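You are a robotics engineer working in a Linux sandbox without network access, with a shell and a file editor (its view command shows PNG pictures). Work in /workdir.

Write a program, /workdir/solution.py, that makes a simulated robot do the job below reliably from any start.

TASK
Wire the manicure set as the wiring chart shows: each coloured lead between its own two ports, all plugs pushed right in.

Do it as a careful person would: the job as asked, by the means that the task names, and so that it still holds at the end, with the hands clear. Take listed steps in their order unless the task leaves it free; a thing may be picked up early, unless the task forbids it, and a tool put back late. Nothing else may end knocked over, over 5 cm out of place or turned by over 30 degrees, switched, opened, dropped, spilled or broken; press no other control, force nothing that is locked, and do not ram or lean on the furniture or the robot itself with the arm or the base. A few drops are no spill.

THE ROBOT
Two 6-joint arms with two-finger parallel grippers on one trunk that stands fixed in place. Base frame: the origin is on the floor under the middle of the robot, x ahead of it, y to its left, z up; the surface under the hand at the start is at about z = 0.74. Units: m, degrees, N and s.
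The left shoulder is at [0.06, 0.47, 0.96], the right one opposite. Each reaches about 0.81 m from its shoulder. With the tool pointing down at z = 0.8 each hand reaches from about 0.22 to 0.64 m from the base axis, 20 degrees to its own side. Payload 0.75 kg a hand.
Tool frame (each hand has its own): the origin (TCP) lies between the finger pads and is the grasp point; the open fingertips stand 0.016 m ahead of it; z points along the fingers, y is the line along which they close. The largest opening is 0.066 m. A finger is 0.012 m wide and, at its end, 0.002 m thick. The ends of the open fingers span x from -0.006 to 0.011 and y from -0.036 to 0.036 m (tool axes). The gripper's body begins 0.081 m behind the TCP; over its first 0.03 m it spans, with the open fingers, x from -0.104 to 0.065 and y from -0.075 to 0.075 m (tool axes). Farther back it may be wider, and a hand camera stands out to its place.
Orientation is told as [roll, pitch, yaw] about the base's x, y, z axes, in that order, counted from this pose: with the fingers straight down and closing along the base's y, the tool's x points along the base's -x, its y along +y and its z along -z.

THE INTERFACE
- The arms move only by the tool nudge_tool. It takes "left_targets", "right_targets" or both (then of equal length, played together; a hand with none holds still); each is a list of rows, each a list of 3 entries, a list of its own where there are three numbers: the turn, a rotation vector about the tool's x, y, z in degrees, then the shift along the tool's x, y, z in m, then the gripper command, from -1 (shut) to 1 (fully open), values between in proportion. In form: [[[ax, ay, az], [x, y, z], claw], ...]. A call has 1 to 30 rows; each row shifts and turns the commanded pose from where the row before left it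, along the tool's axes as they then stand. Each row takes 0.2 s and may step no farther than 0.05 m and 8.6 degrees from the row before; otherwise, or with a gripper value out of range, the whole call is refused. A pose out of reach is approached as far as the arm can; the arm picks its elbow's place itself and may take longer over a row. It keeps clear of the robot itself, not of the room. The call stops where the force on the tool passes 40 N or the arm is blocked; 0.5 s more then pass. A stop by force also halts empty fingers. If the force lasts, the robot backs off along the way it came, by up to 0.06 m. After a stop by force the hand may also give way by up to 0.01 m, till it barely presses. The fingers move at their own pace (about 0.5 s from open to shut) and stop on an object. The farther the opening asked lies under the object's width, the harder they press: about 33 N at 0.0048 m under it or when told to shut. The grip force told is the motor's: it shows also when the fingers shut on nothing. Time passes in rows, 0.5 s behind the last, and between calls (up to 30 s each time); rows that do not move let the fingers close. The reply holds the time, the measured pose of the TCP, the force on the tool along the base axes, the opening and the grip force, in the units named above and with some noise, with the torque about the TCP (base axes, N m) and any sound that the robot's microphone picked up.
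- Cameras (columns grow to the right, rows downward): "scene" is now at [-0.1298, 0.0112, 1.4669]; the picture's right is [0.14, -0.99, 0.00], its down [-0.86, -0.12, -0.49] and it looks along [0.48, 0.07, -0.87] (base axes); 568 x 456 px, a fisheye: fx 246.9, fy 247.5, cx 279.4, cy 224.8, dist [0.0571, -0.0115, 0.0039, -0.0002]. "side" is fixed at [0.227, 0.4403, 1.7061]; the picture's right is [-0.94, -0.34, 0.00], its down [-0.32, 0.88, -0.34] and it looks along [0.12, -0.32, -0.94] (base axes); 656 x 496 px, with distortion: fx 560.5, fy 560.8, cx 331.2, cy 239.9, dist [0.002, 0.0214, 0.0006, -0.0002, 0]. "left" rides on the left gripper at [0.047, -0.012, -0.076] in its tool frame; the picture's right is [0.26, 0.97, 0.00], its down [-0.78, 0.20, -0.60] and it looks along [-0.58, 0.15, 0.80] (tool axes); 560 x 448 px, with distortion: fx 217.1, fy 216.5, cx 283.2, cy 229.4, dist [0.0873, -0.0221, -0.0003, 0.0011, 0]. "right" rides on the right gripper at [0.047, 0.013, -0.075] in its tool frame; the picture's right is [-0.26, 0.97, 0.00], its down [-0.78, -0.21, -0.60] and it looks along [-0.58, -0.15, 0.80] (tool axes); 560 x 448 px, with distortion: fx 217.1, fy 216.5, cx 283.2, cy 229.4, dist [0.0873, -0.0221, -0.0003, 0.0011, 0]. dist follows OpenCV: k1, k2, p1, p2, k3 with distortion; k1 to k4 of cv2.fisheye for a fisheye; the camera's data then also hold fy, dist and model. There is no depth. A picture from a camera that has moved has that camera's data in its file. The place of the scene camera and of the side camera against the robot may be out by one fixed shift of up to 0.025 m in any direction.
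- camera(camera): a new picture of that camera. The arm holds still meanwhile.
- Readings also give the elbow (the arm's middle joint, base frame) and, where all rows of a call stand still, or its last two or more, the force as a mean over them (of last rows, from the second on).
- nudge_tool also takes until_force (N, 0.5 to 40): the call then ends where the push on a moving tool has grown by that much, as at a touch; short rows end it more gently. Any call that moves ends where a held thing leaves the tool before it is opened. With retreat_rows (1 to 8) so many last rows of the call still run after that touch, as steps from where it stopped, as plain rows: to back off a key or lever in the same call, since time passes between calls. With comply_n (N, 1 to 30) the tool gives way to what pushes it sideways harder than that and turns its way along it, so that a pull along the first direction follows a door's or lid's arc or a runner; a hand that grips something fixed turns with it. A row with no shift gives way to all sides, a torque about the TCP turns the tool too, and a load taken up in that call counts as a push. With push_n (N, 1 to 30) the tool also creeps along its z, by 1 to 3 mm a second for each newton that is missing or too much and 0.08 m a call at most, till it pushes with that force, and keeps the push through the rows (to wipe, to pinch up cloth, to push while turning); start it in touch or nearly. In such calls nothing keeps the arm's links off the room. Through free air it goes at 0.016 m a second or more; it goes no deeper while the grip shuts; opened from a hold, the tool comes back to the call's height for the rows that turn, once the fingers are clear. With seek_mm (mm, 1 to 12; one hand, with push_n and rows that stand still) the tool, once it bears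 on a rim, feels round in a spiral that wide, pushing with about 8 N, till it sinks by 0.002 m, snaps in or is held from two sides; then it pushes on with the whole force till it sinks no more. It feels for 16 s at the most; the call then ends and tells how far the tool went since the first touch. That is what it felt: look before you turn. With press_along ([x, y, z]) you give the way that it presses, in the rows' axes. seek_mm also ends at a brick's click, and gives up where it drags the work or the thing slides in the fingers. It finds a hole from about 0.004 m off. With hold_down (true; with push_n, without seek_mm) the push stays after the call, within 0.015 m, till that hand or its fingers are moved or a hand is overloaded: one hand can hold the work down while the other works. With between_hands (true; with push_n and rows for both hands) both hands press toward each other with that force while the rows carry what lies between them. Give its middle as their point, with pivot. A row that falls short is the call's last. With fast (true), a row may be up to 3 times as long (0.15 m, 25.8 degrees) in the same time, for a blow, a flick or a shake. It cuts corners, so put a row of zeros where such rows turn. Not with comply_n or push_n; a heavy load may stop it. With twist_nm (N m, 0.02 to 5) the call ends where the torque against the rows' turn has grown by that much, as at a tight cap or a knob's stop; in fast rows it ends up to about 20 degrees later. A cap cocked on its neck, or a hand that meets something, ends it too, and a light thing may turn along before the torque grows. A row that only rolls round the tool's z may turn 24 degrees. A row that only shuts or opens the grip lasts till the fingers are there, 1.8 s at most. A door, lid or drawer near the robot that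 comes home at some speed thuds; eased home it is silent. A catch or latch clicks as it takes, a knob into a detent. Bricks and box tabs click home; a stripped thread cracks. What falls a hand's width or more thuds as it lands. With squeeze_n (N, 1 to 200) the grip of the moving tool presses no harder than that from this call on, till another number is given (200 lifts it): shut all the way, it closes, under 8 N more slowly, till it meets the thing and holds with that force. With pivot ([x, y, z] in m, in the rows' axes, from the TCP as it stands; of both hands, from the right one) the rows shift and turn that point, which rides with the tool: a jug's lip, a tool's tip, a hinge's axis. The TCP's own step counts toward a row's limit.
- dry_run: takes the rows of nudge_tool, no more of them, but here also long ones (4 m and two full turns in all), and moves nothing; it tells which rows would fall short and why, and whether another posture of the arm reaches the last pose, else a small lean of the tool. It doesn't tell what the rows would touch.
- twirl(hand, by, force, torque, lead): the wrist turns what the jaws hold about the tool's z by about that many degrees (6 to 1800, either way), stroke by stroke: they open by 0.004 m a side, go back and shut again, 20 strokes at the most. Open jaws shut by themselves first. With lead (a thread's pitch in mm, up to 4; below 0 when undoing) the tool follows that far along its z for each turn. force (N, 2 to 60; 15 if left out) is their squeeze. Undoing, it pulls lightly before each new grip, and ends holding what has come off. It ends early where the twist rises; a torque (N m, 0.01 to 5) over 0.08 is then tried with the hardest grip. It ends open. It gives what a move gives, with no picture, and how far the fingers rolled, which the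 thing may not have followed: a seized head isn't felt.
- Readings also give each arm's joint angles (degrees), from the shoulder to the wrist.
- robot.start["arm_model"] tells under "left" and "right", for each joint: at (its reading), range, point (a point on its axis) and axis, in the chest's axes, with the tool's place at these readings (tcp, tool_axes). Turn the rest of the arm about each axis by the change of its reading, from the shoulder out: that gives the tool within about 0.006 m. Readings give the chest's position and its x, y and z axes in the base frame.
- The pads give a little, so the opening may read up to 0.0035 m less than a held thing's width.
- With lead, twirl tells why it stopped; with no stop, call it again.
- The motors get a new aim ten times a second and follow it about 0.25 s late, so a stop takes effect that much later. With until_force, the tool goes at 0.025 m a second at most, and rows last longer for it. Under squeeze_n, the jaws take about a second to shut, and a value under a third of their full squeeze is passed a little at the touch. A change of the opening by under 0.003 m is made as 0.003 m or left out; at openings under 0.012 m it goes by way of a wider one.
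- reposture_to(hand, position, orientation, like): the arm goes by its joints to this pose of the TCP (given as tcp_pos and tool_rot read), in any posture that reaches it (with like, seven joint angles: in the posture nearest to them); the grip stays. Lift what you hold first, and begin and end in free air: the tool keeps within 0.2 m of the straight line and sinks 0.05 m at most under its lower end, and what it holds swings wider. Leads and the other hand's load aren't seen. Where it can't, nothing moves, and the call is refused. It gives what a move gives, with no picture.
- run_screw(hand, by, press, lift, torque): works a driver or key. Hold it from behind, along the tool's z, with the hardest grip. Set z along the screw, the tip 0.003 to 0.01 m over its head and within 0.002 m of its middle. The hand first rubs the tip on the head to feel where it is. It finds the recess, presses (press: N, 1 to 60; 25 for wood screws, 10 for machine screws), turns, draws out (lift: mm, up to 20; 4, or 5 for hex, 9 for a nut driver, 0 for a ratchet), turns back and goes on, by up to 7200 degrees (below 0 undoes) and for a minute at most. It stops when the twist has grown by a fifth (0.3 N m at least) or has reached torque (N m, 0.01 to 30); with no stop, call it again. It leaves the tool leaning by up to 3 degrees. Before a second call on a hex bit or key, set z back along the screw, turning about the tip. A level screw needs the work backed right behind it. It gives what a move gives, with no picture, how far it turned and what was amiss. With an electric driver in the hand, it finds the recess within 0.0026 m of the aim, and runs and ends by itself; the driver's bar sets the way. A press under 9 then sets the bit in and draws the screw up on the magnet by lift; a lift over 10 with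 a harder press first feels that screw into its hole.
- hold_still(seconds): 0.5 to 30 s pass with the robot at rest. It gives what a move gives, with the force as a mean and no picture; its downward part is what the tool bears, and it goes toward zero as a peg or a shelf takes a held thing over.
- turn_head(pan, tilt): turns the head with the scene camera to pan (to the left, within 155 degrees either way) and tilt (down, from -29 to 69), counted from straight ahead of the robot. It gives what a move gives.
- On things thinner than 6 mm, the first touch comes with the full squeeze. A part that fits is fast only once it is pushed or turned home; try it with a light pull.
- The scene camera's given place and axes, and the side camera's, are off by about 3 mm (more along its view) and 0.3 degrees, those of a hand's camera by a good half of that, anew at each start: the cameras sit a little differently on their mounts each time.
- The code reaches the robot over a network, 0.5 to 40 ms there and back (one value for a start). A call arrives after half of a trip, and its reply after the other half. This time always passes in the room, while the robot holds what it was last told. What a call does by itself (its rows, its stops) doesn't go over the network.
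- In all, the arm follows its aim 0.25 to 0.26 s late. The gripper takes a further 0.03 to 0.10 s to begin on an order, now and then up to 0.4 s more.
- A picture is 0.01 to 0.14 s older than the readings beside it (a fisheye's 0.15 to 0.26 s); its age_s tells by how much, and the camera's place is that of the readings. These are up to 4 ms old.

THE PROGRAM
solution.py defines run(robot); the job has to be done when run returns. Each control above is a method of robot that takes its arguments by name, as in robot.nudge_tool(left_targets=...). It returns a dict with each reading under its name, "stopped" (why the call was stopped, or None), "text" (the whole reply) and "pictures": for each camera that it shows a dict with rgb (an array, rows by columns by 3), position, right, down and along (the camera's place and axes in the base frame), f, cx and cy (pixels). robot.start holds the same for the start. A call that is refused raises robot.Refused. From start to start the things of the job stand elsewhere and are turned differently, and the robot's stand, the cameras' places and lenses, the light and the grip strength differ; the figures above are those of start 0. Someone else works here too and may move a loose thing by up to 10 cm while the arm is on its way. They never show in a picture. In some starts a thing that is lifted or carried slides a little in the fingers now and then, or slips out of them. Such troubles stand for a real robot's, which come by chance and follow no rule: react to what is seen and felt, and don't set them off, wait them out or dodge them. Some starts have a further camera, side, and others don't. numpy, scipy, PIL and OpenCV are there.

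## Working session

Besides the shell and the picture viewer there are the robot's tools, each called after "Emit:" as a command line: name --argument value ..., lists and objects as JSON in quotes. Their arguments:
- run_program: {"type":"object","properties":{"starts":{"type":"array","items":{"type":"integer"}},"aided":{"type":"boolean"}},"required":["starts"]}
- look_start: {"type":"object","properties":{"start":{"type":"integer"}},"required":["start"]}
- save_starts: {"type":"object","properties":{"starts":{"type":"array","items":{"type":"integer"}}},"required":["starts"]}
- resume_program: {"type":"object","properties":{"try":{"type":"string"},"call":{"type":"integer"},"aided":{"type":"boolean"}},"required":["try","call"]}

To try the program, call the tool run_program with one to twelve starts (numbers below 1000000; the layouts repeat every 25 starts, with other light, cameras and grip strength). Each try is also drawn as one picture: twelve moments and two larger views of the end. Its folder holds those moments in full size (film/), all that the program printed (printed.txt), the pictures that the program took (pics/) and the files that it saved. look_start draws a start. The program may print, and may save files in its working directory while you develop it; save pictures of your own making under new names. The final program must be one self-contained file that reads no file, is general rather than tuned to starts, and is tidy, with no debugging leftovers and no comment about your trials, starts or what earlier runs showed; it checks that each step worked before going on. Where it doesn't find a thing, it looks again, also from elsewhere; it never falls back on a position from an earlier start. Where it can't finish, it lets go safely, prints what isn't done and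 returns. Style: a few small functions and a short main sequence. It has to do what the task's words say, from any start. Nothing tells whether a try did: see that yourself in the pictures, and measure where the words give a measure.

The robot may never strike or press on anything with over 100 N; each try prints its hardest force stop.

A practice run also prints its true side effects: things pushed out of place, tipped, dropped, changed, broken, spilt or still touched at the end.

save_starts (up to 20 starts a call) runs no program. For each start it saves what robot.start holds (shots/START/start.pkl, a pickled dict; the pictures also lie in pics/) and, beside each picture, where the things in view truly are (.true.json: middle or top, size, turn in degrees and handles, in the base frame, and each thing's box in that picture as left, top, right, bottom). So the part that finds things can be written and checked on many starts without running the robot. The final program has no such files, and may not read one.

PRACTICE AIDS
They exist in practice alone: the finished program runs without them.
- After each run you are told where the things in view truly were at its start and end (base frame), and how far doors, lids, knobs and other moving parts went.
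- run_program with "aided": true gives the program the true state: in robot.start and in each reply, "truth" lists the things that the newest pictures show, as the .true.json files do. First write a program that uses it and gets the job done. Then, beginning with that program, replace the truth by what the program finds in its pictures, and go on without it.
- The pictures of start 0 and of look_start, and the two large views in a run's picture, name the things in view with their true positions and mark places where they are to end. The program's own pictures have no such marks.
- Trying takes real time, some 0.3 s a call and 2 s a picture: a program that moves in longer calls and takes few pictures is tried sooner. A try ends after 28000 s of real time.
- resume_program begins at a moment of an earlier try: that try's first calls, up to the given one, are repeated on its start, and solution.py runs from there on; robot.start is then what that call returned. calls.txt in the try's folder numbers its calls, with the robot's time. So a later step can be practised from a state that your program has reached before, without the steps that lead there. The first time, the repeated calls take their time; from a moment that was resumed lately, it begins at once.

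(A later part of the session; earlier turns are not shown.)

```bash
cd /workdir && sed -n 860,1310p solution.py
```

```text
        spot = spot_before(faces, port, aside, 0.16)
        arm = arms[0] if spot[1, 3] > 0 else arms[1]
        hand = shifted(hand_for(spot, 0, planned_grip(0)), 0.16 * UP)
        if strain(arm, hand, faces, 0.8) < 4:
            arm.go(hand, pace=0.04)
            plugs += outlined_plugs(arm.look(), faces, colour, spot, 0.18)
            park(arm)
    return plugs


def sight_plug(view, faces, colour, guess, reach):
    plugs = outlined_plugs(view, faces, colour, guess, reach)
    if not plugs:
        raise Trouble(f"there is no {colour} plug under the hand")
    return plugs[0]


def see_grip(arm, view, colour):
    """Measures where the held plug sits in the tool's axes."""
    def behind_finger(points):
        return (points[:, 0] > -0.006) & (points[:, 1] * arm.sign < -0.003)

    starts = [moved(arm.pose @ arm.held, [slide, 0, 0, 0, 0, 0]) for slide in (0, -0.006, 0.006)]
    fits = [fit_plug(view, colour, start, [0.004, 0.002, 0.003, 0.01, 0.12, 0.02], behind_finger) for start in starts]
    plug, share = max(fits[1:] + [(fits[0][0], fits[0][1] + 0.03)], key=lambda fit: fit[1])
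    if share < 0.25 or not arm.holds_plug():
        raise Trouble(f"the {colour} plug is not in the fingers")
    arm.held = np.linalg.inv(arm.pose) @ plug


def close_on(arm, colour, tilt):
    arm.grip(SHUT)
    arm.held = expected_grip(arm, tilt)
    if not arm.holds_plug():
        raise Trouble(f"the fingers did not close on the {colour} plug")


def snagged(arm, view, others):
    """Whether another lead lies on the held plug."""
    x, y = np.mgrid[-0.018:0.012:0.0005, -0.003:0.0031:0.001]
    top = carry(arm.pose @ arm.held, np.dstack([x, y * (x > -BODY_END), 0 * x]))
    return any((view.sample(tint(view, colour), top) > 0.6).mean() > 0.04 for colour in others)


def crowded(view, plug, colour):
    """Whether a lead lies on a plug or where the fingers would close round it."""
    x, y = np.mgrid[-0.026:0.016:0.001, -0.026:0.0261:0.001]
    shares = [view.sample(tint(view, lead) * view.free, carry(plug, np.dstack([x, y, 0 * x]))) * (lead != colour or np.abs(y) > 0.012)
              for lead in LEADS]
    return (np.max(shares, axis=0) > 0.6).mean() > 0.01


def reach_round(arm, grasp, slant, parting):
    """Brings the fingers down round a plug, and again, wider, if they land on it. To part the leads near it, they come shut."""
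    if parting:
        arm.grip(SHUT)
        for height in (0.034, 0.02):
            arm.creep(shifted(grasp, height * (UP + slant) / 2))
        arm.grip(NARROW)
    else:
        arm.creep(shifted(grasp, 0.016 * slant))
    arm.creep(grasp)
    if arm.pose[2, 3] > grasp[2, 3] + 0.013:
        arm.grip(arm.claw + AJAR - NARROW)
        for height in (0.045, 0.016, 0):
            arm.creep(shifted(grasp, height * slant))


def take(arm, faces, colour, plug, tilt):
    """Picks up the plug that the hand is over."""
    arm.claw, start = WIDE, hover(arm, faces, plug, tilt, 0)
    arm.go(shifted(start, 0.065 * drawn_back(arm, plug)))
    arm.creep(shifted(start, 0.043 * drawn_back(arm, plug)))
    table = arm.look()
    arm.claw, plug = AJAR, sight_plug(table, faces, colour, plug, 0.02)
    reach_round(arm, shifted(hover(arm, faces, plug, tilt, 0), -0.003 * UP), drawn_back(arm, plug), crowded(table, plug, colour))
    arm.origin = arm.pose
    close_on(arm, colour, tilt)
    arm.go(shifted(arm.pose, CARRY_HEIGHT * UP - 0.02 * plug[:3, 0]))
    view, others = arm.look(), set(LEADS) - {colour}
    if snagged(arm, view, others):
        steps = [0.035 * heading(yaw_of(plug[:3, 0]) + angle) for angle in np.radians([90, 135, 180, -135, -90])]
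        arm.origin = shifted(arm.origin, min(steps, key=lambda step: clutter(table, shifted(plug, step), others)))
        raise Trouble(f"another lead came up with the {colour} plug")
    see_grip(arm, view, colour)


def let_go(arm):
    arm.grip(NARROW)
    arm.go(shifted(arm.pose, 0.03 * UP - 0.04 * arm.pose[:3, 2] + 0.01 * arm.pose[:3, 0]))


def lay_down(arm, hand):
    arm.go(shifted(hand, CARRY_HEIGHT * UP), shifted(hand, 0.015 * UP))
    arm.go(shifted(hand, -0.002 * UP), pace=0.006)
    let_go(arm)


def held_high(arm, place, height):
    """The hand's pose at a height over a place on the table, leaning away from the shoulder as far as suits the arm."""
    hands = {tilt: pose(tool_axes(yaw_of(place - arm.points[1]), tilt, 0), [*place[:2], TABLE + height]) for tilt in (1.3, 1.15, 1, 0.85, 0.7)}
    return hands[min(hands, key=lambda tilt: strain(arm, hands[tilt], {}, 1.0) + (tilt - 0.85) ** 2)]


def hoist(arm, landing):
    """Lifts the held plug's whole lead clear of the table, and lets its free end down at the landing, pointing ahead."""
    end = landing[:3, 3] + OVERHANG * heading(yaw_of(landing[:3, 3] - arm.points[1]))
    for place, height in ((arm.pose[:3, 3], HOIST_HEIGHT), (end, HOIST_HEIGHT), (end, 0.35), (end - 0.09 * landing[:3, 0], 0.25)):
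        if not (arm.go(held_high(arm, place, height), pace=0.02) and arm.holds_plug()):
            raise Trouble("the lead could not be lifted over")


def stand_down(arm):
    """Puts back what the hand holds, and clears the table."""
    if arm.holds_plug() and arm.origin is not None and distance(arm.pose, arm.origin) > 0.01:
        arm.go(shifted(arm.pose, -0.03 * (arm.pose @ arm.held)[:3, 0] * [1, 1, 0]))
        lay_down(arm, arm.origin)
    elif arm.claw == SHUT:
        let_go(arm)
    park(arm)


# ---------------------------------------------------------------- plugging in

# How deep a pin must be seen to be: before any firm push has shown its full depth, and at the least.
DEEP, SEATED = PIN_LENGTH - 0.0012, PIN_LENGTH - 0.0022
# How far a face may seem to move from one look to the next, while it stands and while it is pushed.
STANDING = [0.0007, 0.0007, 0.0007, 0.004, 0.004, 0.004]
SLIDING = [0.001, 0.0003, 0.004, 0.002, 0.01, 0.002]


def inspect(arm, faces, port, colour, tilt):
    """Looks at a port from above and sets its face right. Gives how deep a plug's pin is in it, or None."""
    name, _, place = port
    roll = roll_at_port(arm, faces, port, planned_grip(tilt))[1]
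    arm.claw = OPEN
    for aim, gap, height, twist in ((place, 0.05, 0.07, 0.05), (place / 3, 0.09, 0.1, 0.15)):
        arm.go(shifted(hand_for(socket(faces[name], aim, gap), roll, planned_grip(tilt)), height * UP), pace=0.04)
        view = arm.look()
        hide_leads(view)
        face, match, area = find_face(view, name, faces[name], gap, twist)
        if match > 0.75 and area > 0.0008:
            faces[name] = face
            fits = [fit_plug(view, colour, socket(face, place, gap), [0.004, 0.0004, 0.0004, 0.01, 0.03, 0.03]) for gap in (-0.01, -0.003)]
            plug, share = max(fits, key=lambda fit: fit[1])
            return -pin_offset(face, place, plug)[2] if share > 0.3 else None
    raise Trouble(f"the {name.lower()} is not where it seemed to be")


class Insertion:
    """Guides a held plug into a port by the hand's camera.

    A picture gives the line of sight to the pin well, and its distance poorly; scale sets that right at a touch.
    """

    def __init__(self, arm, faces, port, colour):
        self.arm, self.faces, self.port, self.colour, (self.name, _, self.place) = arm, faces, port, colour, port
        self.scale, self.bearable = 0.99, 40

    def choose_roll(self):
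        cost, self.roll = roll_at_port(self.arm, self.faces, self.port, self.arm.held)
        along, _, up = carry(np.linalg.inv(self.arm.held), PAD)
        if cost > self.bearable or not -0.012 < along < 0.004 or abs(up) > 0.007:
            raise Trouble(f"the {self.colour} plug sits badly in the fingers")
        self.bearable = min(self.bearable, cost + 5)

    def take_stance(self, load):
        """Notes how the hand is turned against the face and how its joints trail, to keep both through the pushes."""
        self.axes = turn(-UP * yaw_of(self.faces[self.name][:3, 2])) @ self.hand(0)[:3, :3]
        self.lag, self.steer, self.load = self.arm.lag(), np.zeros(3), load

    def grip(self):
        return shifted(self.arm.held, (self.scale - 1) * (carry(self.arm.held, [PIN_TIP, 0, 0]) - self.arm.eye))

    def hand(self, gap):
        return hand_for(socket(self.faces[self.name], self.place, gap), self.roll, self.grip())

    def offset(self):
        return pin_offset(self.faces[self.name], self.place, self.arm.pose @ self.grip())

    def rescale(self, axes):
        """Moves the pin along its line of sight till it is nearest to the port in these axes of the face."""
        eye = carry(np.linalg.inv(self.faces[self.name]) @ self.arm.pose, self.arm.eye) - [self.place, PORT_HEIGHT, 0]
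        sight = (self.offset() - eye)[axes] / self.scale
        self.scale = -eye[axes] @ sight / (sight @ sight)

    def look(self, priors, spread, reach):
        """Measures the plug in the fingers and the face afresh. Tells whether the face was made out."""
        view = self.arm.look()
        see_grip(self.arm, view, self.colour)
        hide_leads(view)
        corners = [(x, y * r, z * r) for x, r in ((0, 0.007), (BODY_END, 0.007), (PIN_TIP, 0.003)) for y in (-1, 1) for z in (-1, 1)]
        cv2.fillConvexPoly(view.free, cv2.convexHull(np.int32(view.project(carry(self.arm.pose @ self.arm.held, corners)))), 0)
        fits = [align_face(view, self.name, start, prior, np.diag(1 / np.square(spread))) for start, prior in priors]
        face, _, match, _ = max(fits, key=lambda fit: fit[2])
        if match < 0.7:
            found, score, _ = find_face(view, self.name, priors[0][0], reach, 0.0)
            face, match = (found, score) if score > max(0.75, match + 0.1) else (face, match)
        self.faces[self.name] = face if match > 0.55 else priors[0][0]
        return match > 0.55

    def line_up(self, gaps):
        """Brings the pin up to the port. Tells whether it stands true."""
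        self.arm.go(self.hand(gaps[0] + 0.014))
        anchor, seen = self.faces[self.name], False
        for gap in gaps:
            if gap < 0.015 and not seen:
                raise Trouble(f"the {self.name.lower()} is not where it was")
            self.arm.creep(self.hand(gap))
            seen |= self.look([(self.faces[self.name], anchor)], STANDING, np.clip(gap / 2, 0.005, 0.02))
            anchor = anchor if distance(anchor, self.faces[self.name]) < 0.005 else self.faces[self.name]
        return np.linalg.norm(self.offset()[:2]) < 0.002

    def press(self):
        """Presses along the port's axis, and steers the pads back as they stray from it. Tells whether the plug snapped in.

        The load is raised for the next press unless the hand made good way, as it does while the unit slides.
        """
        arm, face, gap = self.arm, self.faces[self.name], self.offset()[2]
        pads, axes = carry(self.hand(gap - 0.0015), PAD), turn(UP * yaw_of(face[:3, 2])) @ self.axes
        joints = arm.solve(pose(axes, pads + face[:3, :3] @ self.steer - axes @ PAD), arm.joints)[0]
        torques = arm.forward(joints)[1][:3].T @ -face[:3, 2] * self.load
        arm.send([joints + self.lag + torques / STIFFNESS])
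        stray, snapped = (carry(arm.pose, PAD) - pads) @ face[:3, :3], "snap" in str(arm.reply.get("heard"))
        self.steer = np.clip(self.steer - stray * [0.3, 0.7, 0], -0.007, 0.007)
        if snapped or gap - self.offset()[2] < 0.0035:
            self.load += 2 if self.load < 12 else 3
        return snapped

    def push(self, top):
        """Presses on up to a load, for a short way at most. Tells whether the plug snapped in, and whether it was seen."""
        face, start, snapped = self.faces[self.name], self.arm.pose, False
        while self.load <= top and distance(start, self.arm.pose) < 0.01 and not snapped:
            snapped = self.press()
        if snapped:
            self.press()
        travel = carry(self.arm.pose, PAD) - carry(start, PAD)
        return snapped, self.look([(shifted(face, share * travel),) * 2 for share in (0.5, 1, 0)], SLIDING, 0.015)

    def entered(self):
        """Whether the pin, as it was last seen, is in the port's mouth. If not, it is taken to rest on the face."""
        scale = self.scale
        self.rescale([0, 1])
        if np.linalg.norm(self.offset()[:2]) < 0.002 and self.offset()[2] < -0.001:
            return True
        self.rescale([2])
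        self.scale = np.clip(self.scale, scale - 0.03, scale + 0.03)
        return False

    def push_home(self):
        """Pushes on, also while the unit slides back to the rail. Tells whether the plug is home."""
        for _ in range(10):
            before = self.arm.pose
            snapped, seen = self.push(24)
            if snapped or (seen and not self.entered()):
                return snapped
            if distance(before, self.arm.pose) < 0.002:
                return seen and -self.offset()[2] > SEATED
            self.load = min(self.load, 18)
        return False

    def run(self):
        self.choose_roll()
        if not self.arm.go(shifted(self.hand(0.075), 0.02 * UP)):
            raise Trouble(f"the {self.colour} plug did not get to its port")
        self.arm.misses[self.port] += 1
        for attempt in range(5):
            if self.line_up((0.05, 0.035, 0.022, 0.013, 0.007, 0.003)[2 * bool(attempt):]):
                self.take_stance(0)
                _, seen = self.push(6)
                if (not seen or self.entered()) and self.push_home():
                    self.arm.misses[self.port] -= 1
                    return
            self.choose_roll()
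        raise Trouble(f"the {self.colour} plug would not go in")


def push_further(arm, faces, port, colour, tilt, depth):
    """Takes hold of a plug that is part way in its port, and pushes it home."""
    name, _, place = port
    grasp = hand_for(socket(faces[name], place, -depth), roll_at_port(arm, faces, port, planned_grip(tilt))[1], planned_grip(tilt))
    back = -grasp[:3, 2] + 0.4 * faces[name][:3, 2]
    arm.claw, arm.origin = NARROW, None
    arm.go(shifted(grasp, 0.05 * back))
    for gap in (0.03, 0.015, 0):
        arm.creep(shifted(grasp, gap * back))
    close_on(arm, colour, tilt)
    insertion = Insertion(arm, faces, port, colour)
    insertion.look([(faces[name],) * 2], STANDING, 0.01)
    insertion.choose_roll()
    insertion.take_stance(8)
    insertion.push_home()


# ---------------------------------------------------------------- the job

# The lead between the hub and the control has to cross the dock's. It is set aside while that one is wired,
# since a loop that lies over a loose plug is tugged out when that plug is taken.
HUB_PORTS, DOCK_PORTS, CROSSING_PORTS = [3, 2, 1, 0], [7, 6], [4, 5]
ORDER = HUB_PORTS + DOCK_PORTS + CROSSING_PORTS
# Where that lead is laid: before which port, how far to the right of it, and the liking for lifting it by its left end.
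ASIDE, BACK = (PORTS[7], 0.155, 0), (PORTS[5], -0.05, 5)
ATTEMPTS, ROUNDS = 3, 4


def make_way(arms, arm):
    for other in arms:
        if other is not arm:
            park(other)


def fetch(arms, view, faces, port, colour, plug, onward):
    """Gets a lying plug into a hand that suits the onward ways, if need be by way of a better spot. Gives that (arm, tilt)."""
    for _ in range(6):
        taker, bringer = route(arms, faces, onward, plug)
        arm, tilt = taker
        make_way(arms, arm)
        arm.claw = OPEN
        arm.go(hover(arm, faces, plug, tilt, 0.09), pace=0.04)
        guess, plug = plug, sight_plug(arm.look(), faces, colour, plug, 0.08)
        if not as_planned(arm, faces, tilt, guess, plug):
            continue
        take(arm, faces, colour, plug, tilt)
        if taker == bringer:
            return bringer
        plug = free_spot(view, faces, port, (taker, bringer), 0, 0.12)
        lay_down(arm, hand_for(plug, roll_at_table(arm, faces, plug, tilt)[1], arm.held))
    raise Trouble(f"the {colour} plug could not be fetched")


def wire_port(arms, view, faces, port, colour, plug, wanted):
    """Sees to it that one port has its plug, at the wanted depth or as deep as it will go. Gives the depth."""
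    to_port = ways_to_port(arms, faces, port)
    arm, tilt = easiest(to_port, "port") if plug is None else route(arms, faces, to_port, plug)[1]
    depth = inspect(arm, faces, port, colour, tilt)
    if depth is None:
        if plug is None:
            raise Trouble(f"there is no loose {colour} plug in sight")
        arm, tilt = fetch(arms, view, faces, port, colour, plug, to_port)
        Insertion(arm, faces, port, colour).run()
        let_go(arm)
        depth = inspect(arm, faces, port, colour, tilt)
    if depth is not None and depth < wanted:
        push_further(arm, faces, port, colour, tilt, depth)
        let_go(arm)
        depth = inspect(arm, faces, port, colour, tilt)
    if depth is None or depth < SEATED:
        raise Trouble(f"the {colour} plug is not right in")
    return depth


class Job:
    """What is known of the bench, and which ports are still to be wired. Its steps are run by retry."""

    def __init__(self, robot):
        self.robot, self.arms, self.faces, self.wiring = robot, [Arm(robot, "left"), Arm(robot, "right")], {}, None
        self.todo, self.wanted = list(ORDER), [DEEP] * len(PORTS)

    def retry(self, step, *arguments):
        """Runs a step till it works, and clears the table after each attempt. Tells whether it did work."""
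        for attempt in range(ATTEMPTS):
            try:
                step(attempt, *arguments)
                return True
            except (Trouble, self.robot.Refused) as trouble:
                print("Trouble:", trouble)
            finally:
                for arm in self.arms:
                    stand_down(arm)
        return False

    def read_bench(self, attempt):
        """Finds the units and reads the lead's colour for each port off the chart."""
        make_way(self.arms, None)
        view = overview(self.robot, self.faces, attempt)
        self.wiring = len(self.faces) == len(UNITS) and read_chart(view, self.faces)
        if not self.wiring:
            raise Trouble("the units or the chart cannot be made out")

    def calibrate(self, attempt, arm, name):
        if not calibrate(arm, self.faces, "POWER HUB" if attempt == 1 else name):
            overview(self.robot, self.faces, attempt + 1)
            raise Trouble(f"the {arm.side} hand's camera cannot make out the units")

    def find_plugs(self, attempt, port, colour, count):
        """An overview and the loose plugs of a colour. The hands look too if one is missing, and at the last attempt."""
        view = overview(self.robot, self.faces, attempt)
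        plugs = loose_plugs(view, self.faces, colour)
        if len(first_distinct(plugs, count)) < count or attempt == ATTEMPTS - 1:
            plugs = scan_table(self.arms, self.faces, port, colour) + plugs
        return view, first_distinct(plugs, count)

    def move_lead(self, attempt, colour, port, aside, liking):
        """Lifts a loose lead over the others with the right hand, and lays it before a port, looping the way that it did."""
        view, plugs = self.find_plugs(attempt, PORTS[7], colour, 2)
        if not plugs:
            raise Trouble(f"there is no loose {colour} plug in sight")
        right, faces = self.arms[1], self.faces
        plug, side = lifting_ends(right, view, faces, colour, plugs, liking)[-1 if attempt == ATTEMPTS - 1 else 0]
        arm, tilt = fetch(self.arms, view, faces, port, colour, plug, ways_to_port([right], faces, port))
        spot = free_spot(view, faces, port, [(arm, tilt)], aside - 0.07 * side, 0.02)
        hoist(arm, spot_before(faces, port, aside + 0.03 * side, 0.075))
        lay_down(arm, hand_for(spot, roll_at_table(arm, faces, spot, tilt)[1], arm.held))
        park(arm)
        if len(self.find_plugs(0, port, colour, 2)[1]) < 2:
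            raise Trouble(f"an end of the {colour} lead is not on the table")

    def wire(self, attempt, index):
        """Wires one port and strikes it off. Of a lead's two loose plugs, the left one goes to the left port."""
        colour = self.wiring[index]
        ends = sorted(other for other in self.todo if self.wiring[other] == colour)
        view, plugs = self.find_plugs(attempt, PORTS[index], colour, len(ends))
        depth = wire_port(self.arms, view, self.faces, PORTS[index], colour, dict(zip(ends, plugs * 2)).get(index), self.wanted[index])
        self.wanted[index] = min(depth - 0.0008, PIN_LENGTH - 0.0007)
        self.todo.remove(index)

    def wire_all(self, indices):
        """Wires these ports. One that fails gets another turn after the others, whose leads may have been in its way."""
        for index in indices * 2:
            if index in self.todo:
                self.retry(self.wire, index)

    def check(self, attempt):
        """Looks at every port, since one lead may have tugged at another, and lists those whose plug is not seen right in."""
        overview(self.robot, self.faces, attempt)
        self.todo = list(ORDER)
        for index, port in enumerate(PORTS):
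            with suppress(Trouble):
                arm, tilt = easiest(ways_to_port(self.arms, self.faces, port), "port")
                make_way(self.arms, arm)
                if (inspect(arm, self.faces, port, self.wiring[index], tilt) or 0) >= self.wanted[index]:
                    self.todo.remove(index)


def run(robot):
    job = Job(robot)
    left, right = job.arms
    if job.retry(job.read_bench) and job.retry(job.calibrate, left, "DUST EXTRACTOR") and job.retry(job.calibrate, right, "DRILL CONTROL"):
        crossing = job.wiring[CROSSING_PORTS[0]]
        job.wire_all(HUB_PORTS)
        job.retry(job.move_lead, crossing, *ASIDE)
        job.wire_all(DOCK_PORTS)
        job.retry(job.move_lead, crossing, *BACK)
        for _ in range(ROUNDS):
            job.wire_all(ORDER)
            job.retry(job.check)
            if not job.todo:
                break
    print("Not wired: " + ", ".join(" ".join(PORTS[index][:2]) for index in job.todo) if job.todo else "All plugs are in.")
```

Emit:
run_program --starts '[122,123,124,125,126,127,128,129,130,131,132,133]' --aided false

```text
start 122: the program ran to its end; ended at 581 s after 493 calls; force stops 14, the hardest at 40 N; side effects: none; picture: runs/034_start122/film.png
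truly, at the start (base frame, m): yellow lead middle [0.39, 0.36, 0.742]; yellow plug middle [0.502, 0.541, 0.747], turned -84.0 degrees; yellow plug middle [0.535, 0.203, 0.747], turned -84.0 degrees; blue lead middle [0.408, 0.348, 0.743]; blue plug middle [0.516, 0.386, 0.747], turned -108.0 degrees; blue plug middle [0.472, 0.253, 0.747], turned -108.0 degrees; green lead middle [0.375, 0.109, 0.743]; green plug middle [0.468, 0.173, 0.747], turned -84.0 degrees; green plug middle [0.479, 0.064, 0.747], turned -84.0 degrees; red lead middle [0.312, -0.071, 0.743]; red plug middle [0.42, -0.038, 0.747], turned -102.0 degrees; red plug middle [0.397, -0.145, 0.747], turned -102.0 degrees; drill control middle [0.619, -0.042, 0.79], turned -97.0 degrees; handpiece dock middle [0.655, -0.18, 0.848], turned -90.0 degrees; power hub middle [0.655, 0.165, 0.783], turned -90.0 degrees; dust extractor middle [0.639, 0.378, 0.784], turned -94.0 degrees
truly, at the end (base frame, m): yellow lead middle [0.441, 0.345, 0.753]; yellow plug middle [0.563, 0.538, 0.78], turned -85.0 degrees; yellow plug middle [0.566, 0.164, 0.78], turned -90.0 degrees; blue lead middle [0.47, 0.284, 0.761]; blue plug middle [0.551, 0.347, 0.779], turned -94.0 degrees; blue plug middle [0.566, 0.224, 0.78], turned -90.0 degrees; green lead middle [0.461, -0.123, 0.759]; green plug middle [0.547, -0.071, 0.78], turned -101.0 degrees; green plug middle [0.567, -0.18, 0.78], turned -90.0 degrees; red lead middle [0.467, 0.059, 0.76]; red plug middle [0.566, 0.104, 0.78], turned -90.0 degrees; red plug middle [0.562, 0.006, 0.78], turned -98.0 degrees; dust extractor middle [0.642, 0.378, 0.784], turned -93.0 degrees; nail lamp middle [0.647, 0.596, 0.816], turned -85.0 degrees
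All plugs are in.

start 123: the program ran to its end; ended at 543 s after 503 calls; force stops 14, the hardest at 41 N; side effects: none; picture: runs/034_start123/film.png
truly, at the start (base frame, m): yellow lead middle [0.289, 0.203, 0.742]; yellow plug middle [0.4, 0.385, 0.747], turned -84.0 degrees; yellow plug middle [0.435, 0.047, 0.747], turned -84.0 degrees; blue lead middle [0.34, 0.197, 0.743]; blue plug middle [0.413, 0.285, 0.747], turned -77.0 degrees; blue plug middle [0.444, 0.148, 0.747], turned -77.0 degrees; green lead middle [0.314, -0.136, 0.744]; green plug middle [0.372, -0.039, 0.747], turned -61.0 degrees; green plug middle [0.429, -0.137, 0.747], turned -61.0 degrees; red lead middle [0.287, -0.117, 0.744]; red plug middle [0.395, -0.085, 0.747], turned -101.0 degrees; red plug middle [0.372, -0.191, 0.747], turned -104.0 degrees; drill control middle [0.594, -0.186, 0.79], turned -88.0 degrees; power hub middle [0.581, 0.015, 0.783], turned -93.0 degrees; dust extractor middle [0.571, 0.22, 0.784], turned -94.0 degrees
truly, at the end (base frame, m): yellow lead middle [0.37, 0.199, 0.753]; yellow plug middle [0.492, 0.374, 0.78], turned -89.0 degrees; yellow plug middle [0.507, 0.023, 0.78], turned -97.0 degrees; blue lead middle [0.424, 0.133, 0.761]; blue plug middle [0.515, 0.182, 0.78], turned -88.0 degrees; blue plug middle [0.514, 0.082, 0.78], turned -97.0 degrees; green lead middle [0.418, -0.265, 0.76]; green plug middle [0.517, -0.223, 0.78], turned -90.0 degrees; green plug middle [0.512, -0.324, 0.78], turned -104.0 degrees; red lead middle [0.412, -0.09, 0.76]; red plug middle [0.5, -0.037, 0.78], turned -95.0 degrees; red plug middle [0.517, -0.143, 0.78], turned -90.0 degrees; nail lamp middle [0.579, 0.428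, 0.816], turned -87.0 degrees; handpiece dock middle [0.599, -0.346, 0.848], turned -104.0 degrees
All plugs are in.

start 124: the program ran to its end; ended at 612 s after 527 calls; force stops 6, the hardest at 40 N; side effects: none; picture: runs/034_start124/film.png
truly, at the start (base frame, m): yellow lead middle [0.3, 0.26, 0.742]; yellow plug middle [0.398, 0.449, 0.747], turned -80.0 degrees; yellow plug middle [0.454, 0.114, 0.747], turned -81.0 degrees; blue lead middle [0.26, 0.217, 0.745]; blue plug middle [0.345, 0.304, 0.747], turned -75.0 degrees; blue plug middle [0.353, 0.164, 0.747], turned -79.0 degrees; green lead middle [0.314, -0.021, 0.743]; green plug middle [0.407, 0.044, 0.747], turned -84.0 degrees; green plug middle [0.419, -0.065, 0.747], turned -84.0 degrees; red lead middle [0.356, -0.241, 0.743]; red plug middle [0.408, -0.141, 0.747], turned -56.0 degrees; red plug middle [0.469, -0.232, 0.747], turned -56.0 degrees; drill control middle [0.601, -0.077, 0.79], turned -89.0 degrees; dust extractor middle [0.605, 0.325, 0.784], turned -90.0 degrees; power hub middle [0.605, 0.115, 0.783], turned -90.0 degrees; nail lamp middle [0.605, 0.535, 0.816], turned -90.0 degrees
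truly, at the end (base frame, m): yellow lead middle [0.393, 0.297, 0.753]; yellow plug middle [0.516, 0.484, 0.781], turned -91.0 degrees; yellow plug middle [0.516, 0.114, 0.78], turned -90.0 degrees; blue lead middle [0.426, 0.231, 0.762]; blue plug middle [0.516, 0.289, 0.78], turned -90.0 degrees; blue plug middle [0.516, 0.174, 0.78], turned -90.0 degrees; green lead middle [0.418, -0.16, 0.76]; green plug middle [0.516, -0.115, 0.78], turned -93.0 degrees; green plug middle [0.512, -0.225, 0.78], turned -101.0 degrees; red lead middle [0.419, 0.006, 0.759]; red plug middle [0.517, 0.054, 0.78], turned -90.0 degrees; red plug middle [0.515, -0.037, 0.78], turned -89.0 degrees; nail lamp middle [0.606, 0.535, 0.816], turned -90.0 degrees; dust extractor middle [0.606, 0.325, 0.784], turned -90.0 degrees
All plugs are in.

start 125: the program ran to its end; ended at 523 s after 473 calls; force stops 5, the hardest at 44 N; side effects: none; picture: runs/034_start125/film.png
truly, at the start (base frame, m): yellow lead middle [0.272, 0.302, 0.742]; yellow plug middle [0.393, 0.478, 0.747], turned -87.0 degrees; yellow plug middle [0.41, 0.139, 0.747], turned -87.0 degrees; blue lead middle [0.311, 0.393, 0.743]; blue plug middle [0.425, 0.401, 0.747], turned -124.0 degrees; blue plug middle [0.348, 0.285, 0.747], turned -124.0 degrees; green lead middle [0.311, 0.019, 0.743]; green plug middle [0.417, 0.061, 0.747], turned -97.0 degrees; green plug middle [0.402, -0.048, 0.747], turned -97.0 degrees; red lead middle [0.284, -0.07, 0.744]; red plug middle [0.371, 0.008, 0.747], turned -75.0 degrees; red plug middle [0.389, -0.104, 0.747], turned -75.0 degrees; dust extractor middle [0.554, 0.336, 0.784], turned -89.0 degrees; nail lamp middle [0.555, 0.535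, 0.816], turned -90.0 degrees; drill control middle [0.534, -0.078, 0.79], turned -89.0 degrees; power hub middle [0.545, 0.121, 0.783], turned -90.0 degrees
truly, at the end (base frame, m): yellow lead middle [0.34, 0.301, 0.753]; yellow plug middle [0.467, 0.485, 0.78], turned -90.0 degrees; yellow plug middle [0.461, 0.119, 0.78], turned -88.0 degrees; blue lead middle [0.373, 0.239, 0.764]; blue plug middle [0.466, 0.3, 0.78], turned -89.0 degrees; blue plug middle [0.46, 0.179, 0.78], turned -88.0 degrees; green lead middle [0.368, -0.173, 0.76]; green plug middle [0.463, -0.121, 0.78], turned -92.0 degrees; green plug middle [0.466, -0.223, 0.78], turned -88.0 degrees; red lead middle [0.367, 0.009, 0.76]; red plug middle [0.462, 0.06, 0.78], turned -91.0 degrees; red plug middle [0.465, -0.042, 0.78], turned -90.0 degrees; nail lamp middle [0.556, 0.535, 0.816], turned -90.0 degrees; dust extractor middle [0.555, 0.336, 0.784], turned -89.0 degrees; handpiece dock middle [0.555, -0.221, 0.848], turned -89.0 degrees
All plugs are in.

start 126: the program ran to its end; ended at 517 s after 469 calls; force stops 5, the hardest at 40 N; side effects: none; picture: runs/034_start126/film.png
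truly, at the start (base frame, m): yellow lead middle [0.269, 0.27, 0.741]; yellow plug middle [0.392, 0.443, 0.747], turned -88.0 degrees; yellow plug middle [0.405, 0.104, 0.747], turned -88.0 degrees; blue lead middle [0.329, 0.296, 0.743]; blue plug middle [0.443, 0.306, 0.747], turned -123.0 degrees; blue plug middle [0.368, 0.188, 0.747], turned -123.0 degrees; green lead middle [0.328, -0.067, 0.743]; green plug middle [0.41, 0.006, 0.747], turned -80.0 degrees; green plug middle [0.44, -0.097, 0.747], turned -79.0 degrees; red lead middle [0.331, -0.071, 0.744]; red plug middle [0.452, -0.039, 0.747], turned -100.0 degrees; red plug middle [0.399, -0.154, 0.747], turned -105.0 degrees; power hub middle [0.573, 0.067, 0.783], turned -87.0 degrees; drill control middle [0.6, -0.136, 0.79], turned -91.0 degrees; dust extractor middle [0.605, 0.275, 0.784], turned -90.0 degrees; handpiece dock middle [0.571, -0.285, 0.848], turned -96.0 degrees
truly, at the end (base frame, m): yellow lead middle [0.38, 0.241, 0.753]; yellow plug middle [0.514, 0.422, 0.78], turned -86.0 degrees; yellow plug middle [0.5, 0.069, 0.78], turned -89.0 degrees; blue lead middle [0.418, 0.185, 0.763]; blue plug middle [0.517, 0.239, 0.78], turned -90.0 degrees; blue plug middle [0.499, 0.128, 0.78], turned -87.0 degrees; green lead middle [0.417, -0.223, 0.76]; green plug middle [0.514, -0.175, 0.78], turned -92.0 degrees; green plug middle [0.513, -0.28, 0.78], turned -97.0 degrees; red lead middle [0.412, -0.045, 0.759]; red plug middle [0.501, 0.01, 0.78], turned -92.0 degrees; red plug middle [0.516, -0.095, 0.78], turned -91.0 degrees; nail lamp middle [0.6, 0.478, 0.816], turned -86.0 degrees; handpiece dock middle [0.603, -0.289, 0.848], turned -95.0 degrees; dust extractor middle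 [0.606, 0.275, 0.784], turned -90.0 degrees
All plugs are in.

start 127: the program ran to its end; ended at 522 s after 470 calls; force stops 9, the hardest at 43 N; side effects: none; picture: runs/034_start127/film.png
truly, at the start (base frame, m): yellow lead middle [0.301, 0.222, 0.742]; yellow plug middle [0.39, 0.416, 0.747], turned -78.0 degrees; yellow plug middle [0.464, 0.084, 0.747], turned -78.0 degrees; blue lead middle [0.373, 0.244, 0.743]; blue plug middle [0.461, 0.318, 0.747], turned -88.0 degrees; blue plug middle [0.466, 0.178, 0.747], turned -88.0 degrees; green lead middle [0.294, 0.085, 0.744]; green plug middle [0.396, 0.134, 0.747], turned -93.0 degrees; green plug middle [0.39, 0.025, 0.747], turned -93.0 degrees; red lead middle [0.345, -0.146, 0.743]; red plug middle [0.42, -0.061, 0.747], turned -70.0 degrees; red plug middle [0.457, -0.165, 0.747], turned -70.0 degrees; dust extractor middle [0.589, 0.273, 0.784], turned -85.0 degrees; nail lamp middle [0.605, 0.485, 0.816], turned -90.0 degrees; drill control middle [0.605, -0.135, 0.79], turned -90.0 degrees; power hub middle [0.605, 0.065, 0.783], turned -90.0 degrees
truly, at the end (base frame, m): yellow lead middle [0.398, 0.241, 0.753]; yellow plug middle [0.517, 0.434, 0.78], turned -89.0 degrees; yellow plug middle [0.516, 0.064, 0.779], turned -90.0 degrees; blue lead middle [0.425, 0.172, 0.762]; blue plug middle [0.513, 0.232, 0.78], turned -84.0 degrees; blue plug middle [0.517, 0.124, 0.78], turned -89.0 degrees; green lead middle [0.419, -0.22, 0.759]; green plug middle [0.517, -0.175, 0.78], turned -91.0 degrees; green plug middle [0.514, -0.278, 0.78], turned -94.0 degrees; red lead middle [0.42, -0.044, 0.761]; red plug middle [0.516, 0.004, 0.78], turned -88.0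 degrees; red plug middle [0.517, -0.095, 0.78], turned -90.0 degrees; nail lamp middle [0.606, 0.485, 0.816], turned -90.0 degrees; dust extractor middle [0.598, 0.275, 0.784], turned -84.0 degrees; handpiece dock middle [0.604, -0.284, 0.848], turned -94.0 degrees
All plugs are in.

start 128: the program ran to its end; ended at 838 s after 707 calls; force stops 9, the hardest at 40 N; side effects: none; picture: runs/034_start128/film.png
truly, at the start (base frame, m): yellow lead middle [0.281, 0.339, 0.742]; yellow plug middle [0.452, 0.467, 0.747], turned -106.0 degrees; yellow plug middle [0.359, 0.14, 0.747], turned -106.0 degrees; blue lead middle [0.343, 0.363, 0.743]; blue plug middle [0.454, 0.391, 0.747], turned -113.0 degrees; blue plug middle [0.399, 0.263, 0.747], turned -113.0 degrees; green lead middle [0.345, 0.077, 0.743]; green plug middle [0.457, 0.091, 0.747], turned -112.0 degrees; green plug middle [0.417, -0.011, 0.747], turned -112.0 degrees; red lead middle [0.311, -0.068, 0.743]; red plug middle [0.424, -0.071, 0.747], turned -120.0 degrees; red plug middle [0.369, -0.165, 0.747], turned -120.0 degrees; drill control middle [0.595, -0.085, 0.79], turned -96.0 degrees; dust extractor middle [0.59, 0.316, 0.784], turned -87.0 degrees; power hub middle [0.597, 0.11, 0.783], turned -88.0 degrees; handpiece dock middle [0.576, -0.231, 0.848], turned -92.0 degrees
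truly, at the end (base frame, m): yellow lead middle [0.392, 0.288, 0.753]; yellow plug middle [0.514, 0.486, 0.78], turned -88.0 degrees; yellow plug middle [0.511, 0.103, 0.78], turned -87.0 degrees; blue lead middle [0.421, 0.213, 0.761]; blue plug middle [0.513, 0.274, 0.78], turned -85.0 degrees; blue plug middle [0.508, 0.163, 0.78], turned -86.0 degrees; green lead middle [0.421, -0.188, 0.761]; green plug middle [0.517, -0.129, 0.78], turned -91.0 degrees; green plug middle [0.516, -0.233, 0.78], turned -89.0 degrees; red lead middle [0.419, -0.002, 0.76]; red plug middle [0.514, 0.044, 0.78], turned -89.0 degrees; red plug middle [0.517, -0.049, 0.781], turned -91.0 degrees; nail lamp middle [0.6, 0.541, 0.816], turned -86.0 degrees; dust extractor middle [0.599, 0.317, 0.784], turned -85.0 degrees
Trouble: the green plug is not in the fingers
Trouble: the green plug sits badly in the fingers
Trouble: the green plug is not in the fingers
Trouble: the green plug is not in the fingers
Trouble: the green plug is not in the fingers
Trouble: the green plug is not in the fingers
All plugs are in.

start 129: the program ran to its end; ended at 550 s after 471 calls; force stops 4, the hardest at 46 N; side effects: none; picture: runs/034_start129/film.png
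truly, at the start (base frame, m): yellow lead middle [0.26, 0.302, 0.742]; yellow plug middle [0.352, 0.496, 0.747], turned -78.0 degrees; yellow plug middle [0.424, 0.164, 0.747], turned -78.0 degrees; blue lead middle [0.231, 0.232, 0.746]; blue plug middle [0.284, 0.341, 0.747], turned -58.0 degrees; blue plug middle [0.336, 0.213, 0.747], turned -58.0 degrees; green lead middle [0.29, 0.035, 0.743]; green plug middle [0.398, 0.072, 0.747], turned -100.0 degrees; green plug middle [0.378, -0.037, 0.747], turned -100.0 degrees; red lead middle [0.276, -0.097, 0.743]; red plug middle [0.389, -0.107, 0.747], turned -124.0 degrees; red plug middle [0.327, -0.198, 0.747], turned -124.0 degrees; dust extractor middle [0.555, 0.325, 0.784], turned -90.0 degrees; nail lamp middle [0.549, 0.523, 0.816], turned -91.0 degrees; drill control middle [0.54, -0.091, 0.79], turned -91.0 degrees; power hub middle [0.555, 0.115, 0.783], turned -90.0 degrees
truly, at the end (base frame, m): yellow lead middle [0.338, 0.29, 0.753]; yellow plug middle [0.462, 0.474, 0.78], turned -90.0 degrees; yellow plug middle [0.467, 0.115, 0.78], turned -90.0 degrees; blue lead middle [0.376, 0.232, 0.764]; blue plug middle [0.466, 0.289, 0.78], turned -90.0 degrees; blue plug middle [0.466, 0.175, 0.78], turned -91.0 degrees; green lead middle [0.37, -0.186, 0.76]; green plug middle [0.467, -0.13, 0.78], turned -91.0 degrees; green plug middle [0.466, -0.244, 0.78], turned -91.0 degrees; red lead middle [0.37, 0.002, 0.76]; red plug middle [0.467, 0.055, 0.78], turned -90.0 degrees; red plug middle [0.467, -0.05, 0.78], turned -89.0 degrees; nail lamp middle [0.551, 0.524, 0.816], turned -90.0 degrees; dust extractor middle [0.555, 0.325, 0.784], turned -90.0 degrees; handpiece dock middle [0.556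, -0.244, 0.848], turned -90.0 degrees
All plugs are in.

start 130: the program ran to its end; ended at 659 s after 569 calls; force stops 12, the hardest at 49 N; side effects: none; picture: runs/034_start130/film.png
truly, at the start (base frame, m): yellow lead middle [0.319, 0.223, 0.742]; yellow plug middle [0.417, 0.412, 0.747], turned -80.0 degrees; yellow plug middle [0.475, 0.078, 0.747], turned -81.0 degrees; blue lead middle [0.334, 0.205, 0.743]; blue plug middle [0.421, 0.28, 0.747], turned -87.0 degrees; blue plug middle [0.428, 0.14, 0.747], turned -87.0 degrees; green lead middle [0.338, 0.011, 0.744]; green plug middle [0.45, 0.024, 0.747], turned -110.0 degrees; green plug middle [0.412, -0.072, 0.747], turned -110.0 degrees; red lead middle [0.308, -0.249, 0.743]; red plug middle [0.418, -0.222, 0.747], turned -106.0 degrees; red plug middle [0.388, -0.328, 0.747], turned -106.0 degrees; drill control middle [0.565, -0.182, 0.79], turned -88.0 degrees; dust extractor middle [0.575, 0.218, 0.784], turned -84.0 degrees; power hub middle [0.599, 0.013, 0.783], turned -91.0 degrees; handpiece dock middle [0.583, -0.324, 0.848], turned -96.0 degrees
truly, at the end (base frame, m): yellow lead middle [0.39, 0.198, 0.753]; yellow plug middle [0.516, 0.384, 0.78], turned -88.0 degrees; yellow plug middle [0.512, 0.013, 0.78], turned -91.0 degrees; blue lead middle [0.417, 0.115, 0.76]; blue plug middle [0.501, 0.174, 0.779], turned -84.0 degrees; blue plug middle [0.512, 0.073, 0.78], turned -90.0 degrees; green lead middle [0.415, -0.27, 0.76]; green plug middle [0.509, -0.227, 0.78], turned -94.0 degrees; green plug middle [0.514, -0.322, 0.78], turned -95.0 degrees; red lead middle [0.417, -0.093, 0.76]; red plug middle [0.512, -0.047, 0.78], turned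 -90.0 degrees; red plug middle [0.515, -0.147, 0.78], turned -94.0 degrees; nail lamp middle [0.603, 0.437, 0.816], turned -88.0 degrees; handpiece dock middle [0.603, -0.329, 0.848], turned -94.0 degrees; dust extractor middle [0.585, 0.22, 0.784], turned -82.0 degrees
All plugs are in.

start 131: the program ran to its end; ended at 534 s after 466 calls; force stops 11, the hardest at 47 N; side effects: none; picture: runs/034_start131/film.png
truly, at the start (base frame, m): yellow lead middle [0.263, 0.21, 0.74]; yellow plug middle [0.354, 0.402, 0.747], turned -78.0 degrees; yellow plug middle [0.425, 0.07, 0.747], turned -78.0 degrees; blue lead middle [0.328, 0.197, 0.743]; blue plug middle [0.372, 0.303, 0.747], turned -60.0 degrees; blue plug middle [0.441, 0.181, 0.747], turned -60.0 degrees; green lead middle [0.327, -0.14, 0.743]; green plug middle [0.377, -0.039, 0.747], turned -56.0 degrees; green plug middle [0.439, -0.129, 0.747], turned -56.0 degrees; red lead middle [0.358, -0.327, 0.743]; red plug middle [0.443, -0.253, 0.747], turned -78.0 degrees; red plug middle [0.466, -0.361, 0.747], turned -78.0 degrees; drill control middle [0.572, -0.188, 0.79], turned -90.0 degrees; dust extractor middle [0.584, 0.207, 0.784], turned -92.0 degrees; power hub middle [0.574, 0.009, 0.783], turned -90.0 degrees; handpiece dock middle [0.602, -0.329, 0.848], turned -90.0 degrees
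truly, at the end (base frame, m): yellow lead middle [0.372, 0.199, 0.753]; yellow plug middle [0.494, 0.388, 0.78], turned -97.0 degrees; yellow plug middle [0.488, 0.004, 0.78], turned -88.0 degrees; blue lead middle [0.411, 0.121, 0.762]; blue plug middle [0.515, 0.171, 0.78], turned -89.0 degrees; blue plug middle [0.486, 0.064, 0.78], turned -88.0 degrees; green lead middle [0.417, -0.277, 0.76]; green plug middle [0.51, -0.225, 0.78], turned -95.0 degrees; green plug middle [0.517, -0.329, 0.78], turned -90.0 degrees; red lead middle [0.406, -0.105, 0.76]; red plug middle [0.491, -0.055, 0.78], turned -89.0 degrees; red plug middle [0.515, -0.146, 0.78], turned -92.0 degrees; nail lamp middle [0.588, 0.428, 0.816], turned -96.0 degrees; handpiece dock middle [0.606, -0.329, 0.848], turned -90.0 degrees
All plugs are in.

start 132: the program ran to its end; ended at 540 s after 466 calls; force stops 10, the hardest at 40 N; side effects: none; picture: runs/034_start132/film.png
truly, at the start (base frame, m): yellow lead middle [0.33, 0.311, 0.742]; yellow plug middle [0.431, 0.499, 0.747], turned -81.0 degrees; yellow plug middle [0.483, 0.163, 0.747], turned -81.0 degrees; blue lead middle [0.38, 0.339, 0.743]; blue plug middle [0.491, 0.367, 0.747], turned -113.0 degrees; blue plug middle [0.435, 0.239, 0.747], turned -113.0 degrees; green lead middle [0.405, 0.055, 0.743]; green plug middle [0.508, 0.102, 0.747], turned -94.0 degrees; green plug middle [0.5, -0.008, 0.747], turned -94.0 degrees; red lead middle [0.397, -0.132, 0.743]; red plug middle [0.503, -0.09, 0.747], turned -97.0 degrees; red plug middle [0.489, -0.199, 0.747], turned -97.0 degrees; dust extractor middle [0.639, 0.37, 0.784], turned -93.0 degrees; nail lamp middle [0.614, 0.583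, 0.816], turned -92.0 degrees; power hub middle [0.634, 0.157, 0.783], turned -91.0 degrees; drill control middle [0.632, -0.036, 0.79], turned -85.0 degrees
truly, at the end (base frame, m): yellow lead middle [0.413, 0.343, 0.753]; yellow plug middle [0.545, 0.157, 0.78], turned -91.0 degrees; blue lead middle [0.46, 0.28, 0.761]; blue plug middle [0.552, 0.338, 0.78], turned -94.0 degrees; blue plug middle [0.546, 0.217, 0.78], turned -90.0 degrees; green lead middle [0.47, -0.137, 0.76]; green plug middle [0.567, -0.08, 0.78], turned -90.0 degrees; green plug middle [0.566, -0.196, 0.78], turned -91.0 degrees; red lead middle [0.459, 0.043, 0.758]; red plug middle [0.545, 0.097, 0.78], turned -92.0 degrees; red plug middle [0.566, -0.001, 0.779], turned -84.0 degrees; nail lamp middle [0.615, 0.583, 0.816], turned -91.0 degrees; dust extractor middle [0.643, 0.369, 0.784], turned -92.0 degrees
All plugs are in.

start 133: the program ran to its end; ended at 522 s after 461 calls; force stops 13, the hardest at 40 N; side effects: none; picture: runs/034_start133/film.png
truly, at the start (base frame, m): yellow lead middle [0.298, 0.239, 0.725]; yellow plug middle [0.4, 0.424, 0.747], turned -81.0 degrees; yellow plug middle [0.446, 0.093, 0.747], turned -82.0 degrees; blue lead middle [0.332, 0.224, 0.743]; blue plug middle [0.406, 0.311, 0.747], turned -78.0 degrees; blue plug middle [0.435, 0.174, 0.747], turned -78.0 degrees; green lead middle [0.393, -0.076, 0.744]; green plug middle [0.463, 0.014, 0.747], turned -69.0 degrees; green plug middle [0.507, -0.09, 0.747], turned -68.0 degrees; red lead middle [0.377, -0.066, 0.744]; red plug middle [0.478, -0.043, 0.747], turned -112.0 degrees; red plug middle [0.464, -0.15, 0.747], turned -111.0 degrees; drill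 control middle [0.638, -0.139, 0.79], turned -95.0 degrees; power hub middle [0.637, 0.069, 0.783], turned -91.0 degrees; handpiece dock middle [0.649, -0.283, 0.848], turned -92.0 degrees
truly, at the end (base frame, m): yellow lead middle [0.436, 0.245, 0.754]; yellow plug middle [0.562, 0.438, 0.78], turned -86.0 degrees; yellow plug middle [0.555, 0.062, 0.78], turned -87.0 degrees; blue lead middle [0.464, 0.185, 0.761]; blue plug middle [0.553, 0.252, 0.78], turned -93.0 degrees; blue plug middle [0.552, 0.122, 0.78], turned -87.0 degrees; green lead middle [0.469, -0.232, 0.76]; green plug middle [0.567, -0.182, 0.78], turned -90.0 degrees; green plug middle [0.566, -0.281, 0.78], turned -91.0 degrees; red lead middle [0.466, -0.052, 0.761]; red plug middle [0.558, 0.002, 0.78], turned -85.0 degrees; red plug middle [0.566, -0.102, 0.781], turned -89.0 degrees; nail lamp middle [0.646, 0.495, 0.816], turned -85.0 degrees; dust extractor middle [0.644, 0.283, 0.784], turned -92.0 degrees
All plugs are in.
```

```bash
cd /workdir && cat fin.py | head -30; cat mont.py | head -30; python fin.py 034_start132 034_start128 034_start130 034_start124; ls runs/034_start128 runs/034_start128/pics | head -20; ls runs/034_start128/pics | wc -l; head -c 600 runs/034_start128/calls.txt
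```

```text
import sys,glob,cv2,numpy as np
rows=[]
for run in sys.argv[1:]:
    fs=sorted(f for f in glob.glob(f'runs/{run}/pics/*.png') if 'scene' not in f and 'side' not in f)[-8:]
    ims=[]
    for f in fs:
        im=cv2.imread(f)[60:330,170:390].copy();cv2.putText(im,run[9:]+':'+f.split('/')[-1][:5],(3,14),0,.45,(0,255,255),1);ims.append(im)
    rows.append(np.hstack(ims))
cv2.imwrite('v/fin.png',np.vstack(rows))
import sys,glob,cv2,numpy as np
ims=[]
for a in sys.argv[1:]:
    run,ks=a.split(':')
    for k in ks.split(','):
        for f in glob.glob(f'runs/{run}/pics/{int(k):03d}_*.png'):
            im=cv2.resize(cv2.imread(f),(560,448));cv2.putText(im,run[9:]+':'+k,(3,20),0,.7,(0,255,255),2);ims.append(im)
while len(ims)%3: ims.append(0*ims[0])
cv2.imwrite('v/m.png',np.vstack([np.hstack(ims[i:i+3]) for i in range(0,len(ims),3)]))
runs/034_start128:
calls.txt
film
film.png
pics
printed.txt
solution.py

runs/034_start128/pics:
000_left.json
000_left.png
000_right.json
000_right.png
000_scene.json
000_scene.png
000_side.json
000_side.png
005_scene.json
005_scene.png
007_left.json
428
1 2.0 s nudge_tool
2 5.3 s nudge_tool
3 6.8 s turn_head
4 6.8 s camera
5 11.0 s nudge_tool
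6 11.0 s camera
7 13.3 s nudge_tool
8 13.3 s camera
9 16.0 s nudge_tool
10 16.0 s camera
11 19.7 s nudge_tool
12 19.7 s camera
13 22.3 s nudge_tool
14 22.3 s camera
15 26.3 s nudge_tool
16 29.3 s nudge_tool
17 29.3 s camera
18 31.1 s nudge_tool
19 31.1 s camera
20 33.6 s nudge_tool
21 33.6 s camera
22 36.3 s nudge_tool
23 36.4 s camera
24 38.6 s nudge_tool
25 38.7 s camera
26 42.6 s nudge_tool
27 43.6 s turn_head
28 43.6 s camera
29 50.0 s nudge_tool
30 50.0 s camera
31 53.5 s nudge_tool
32 53.5 s camera
```

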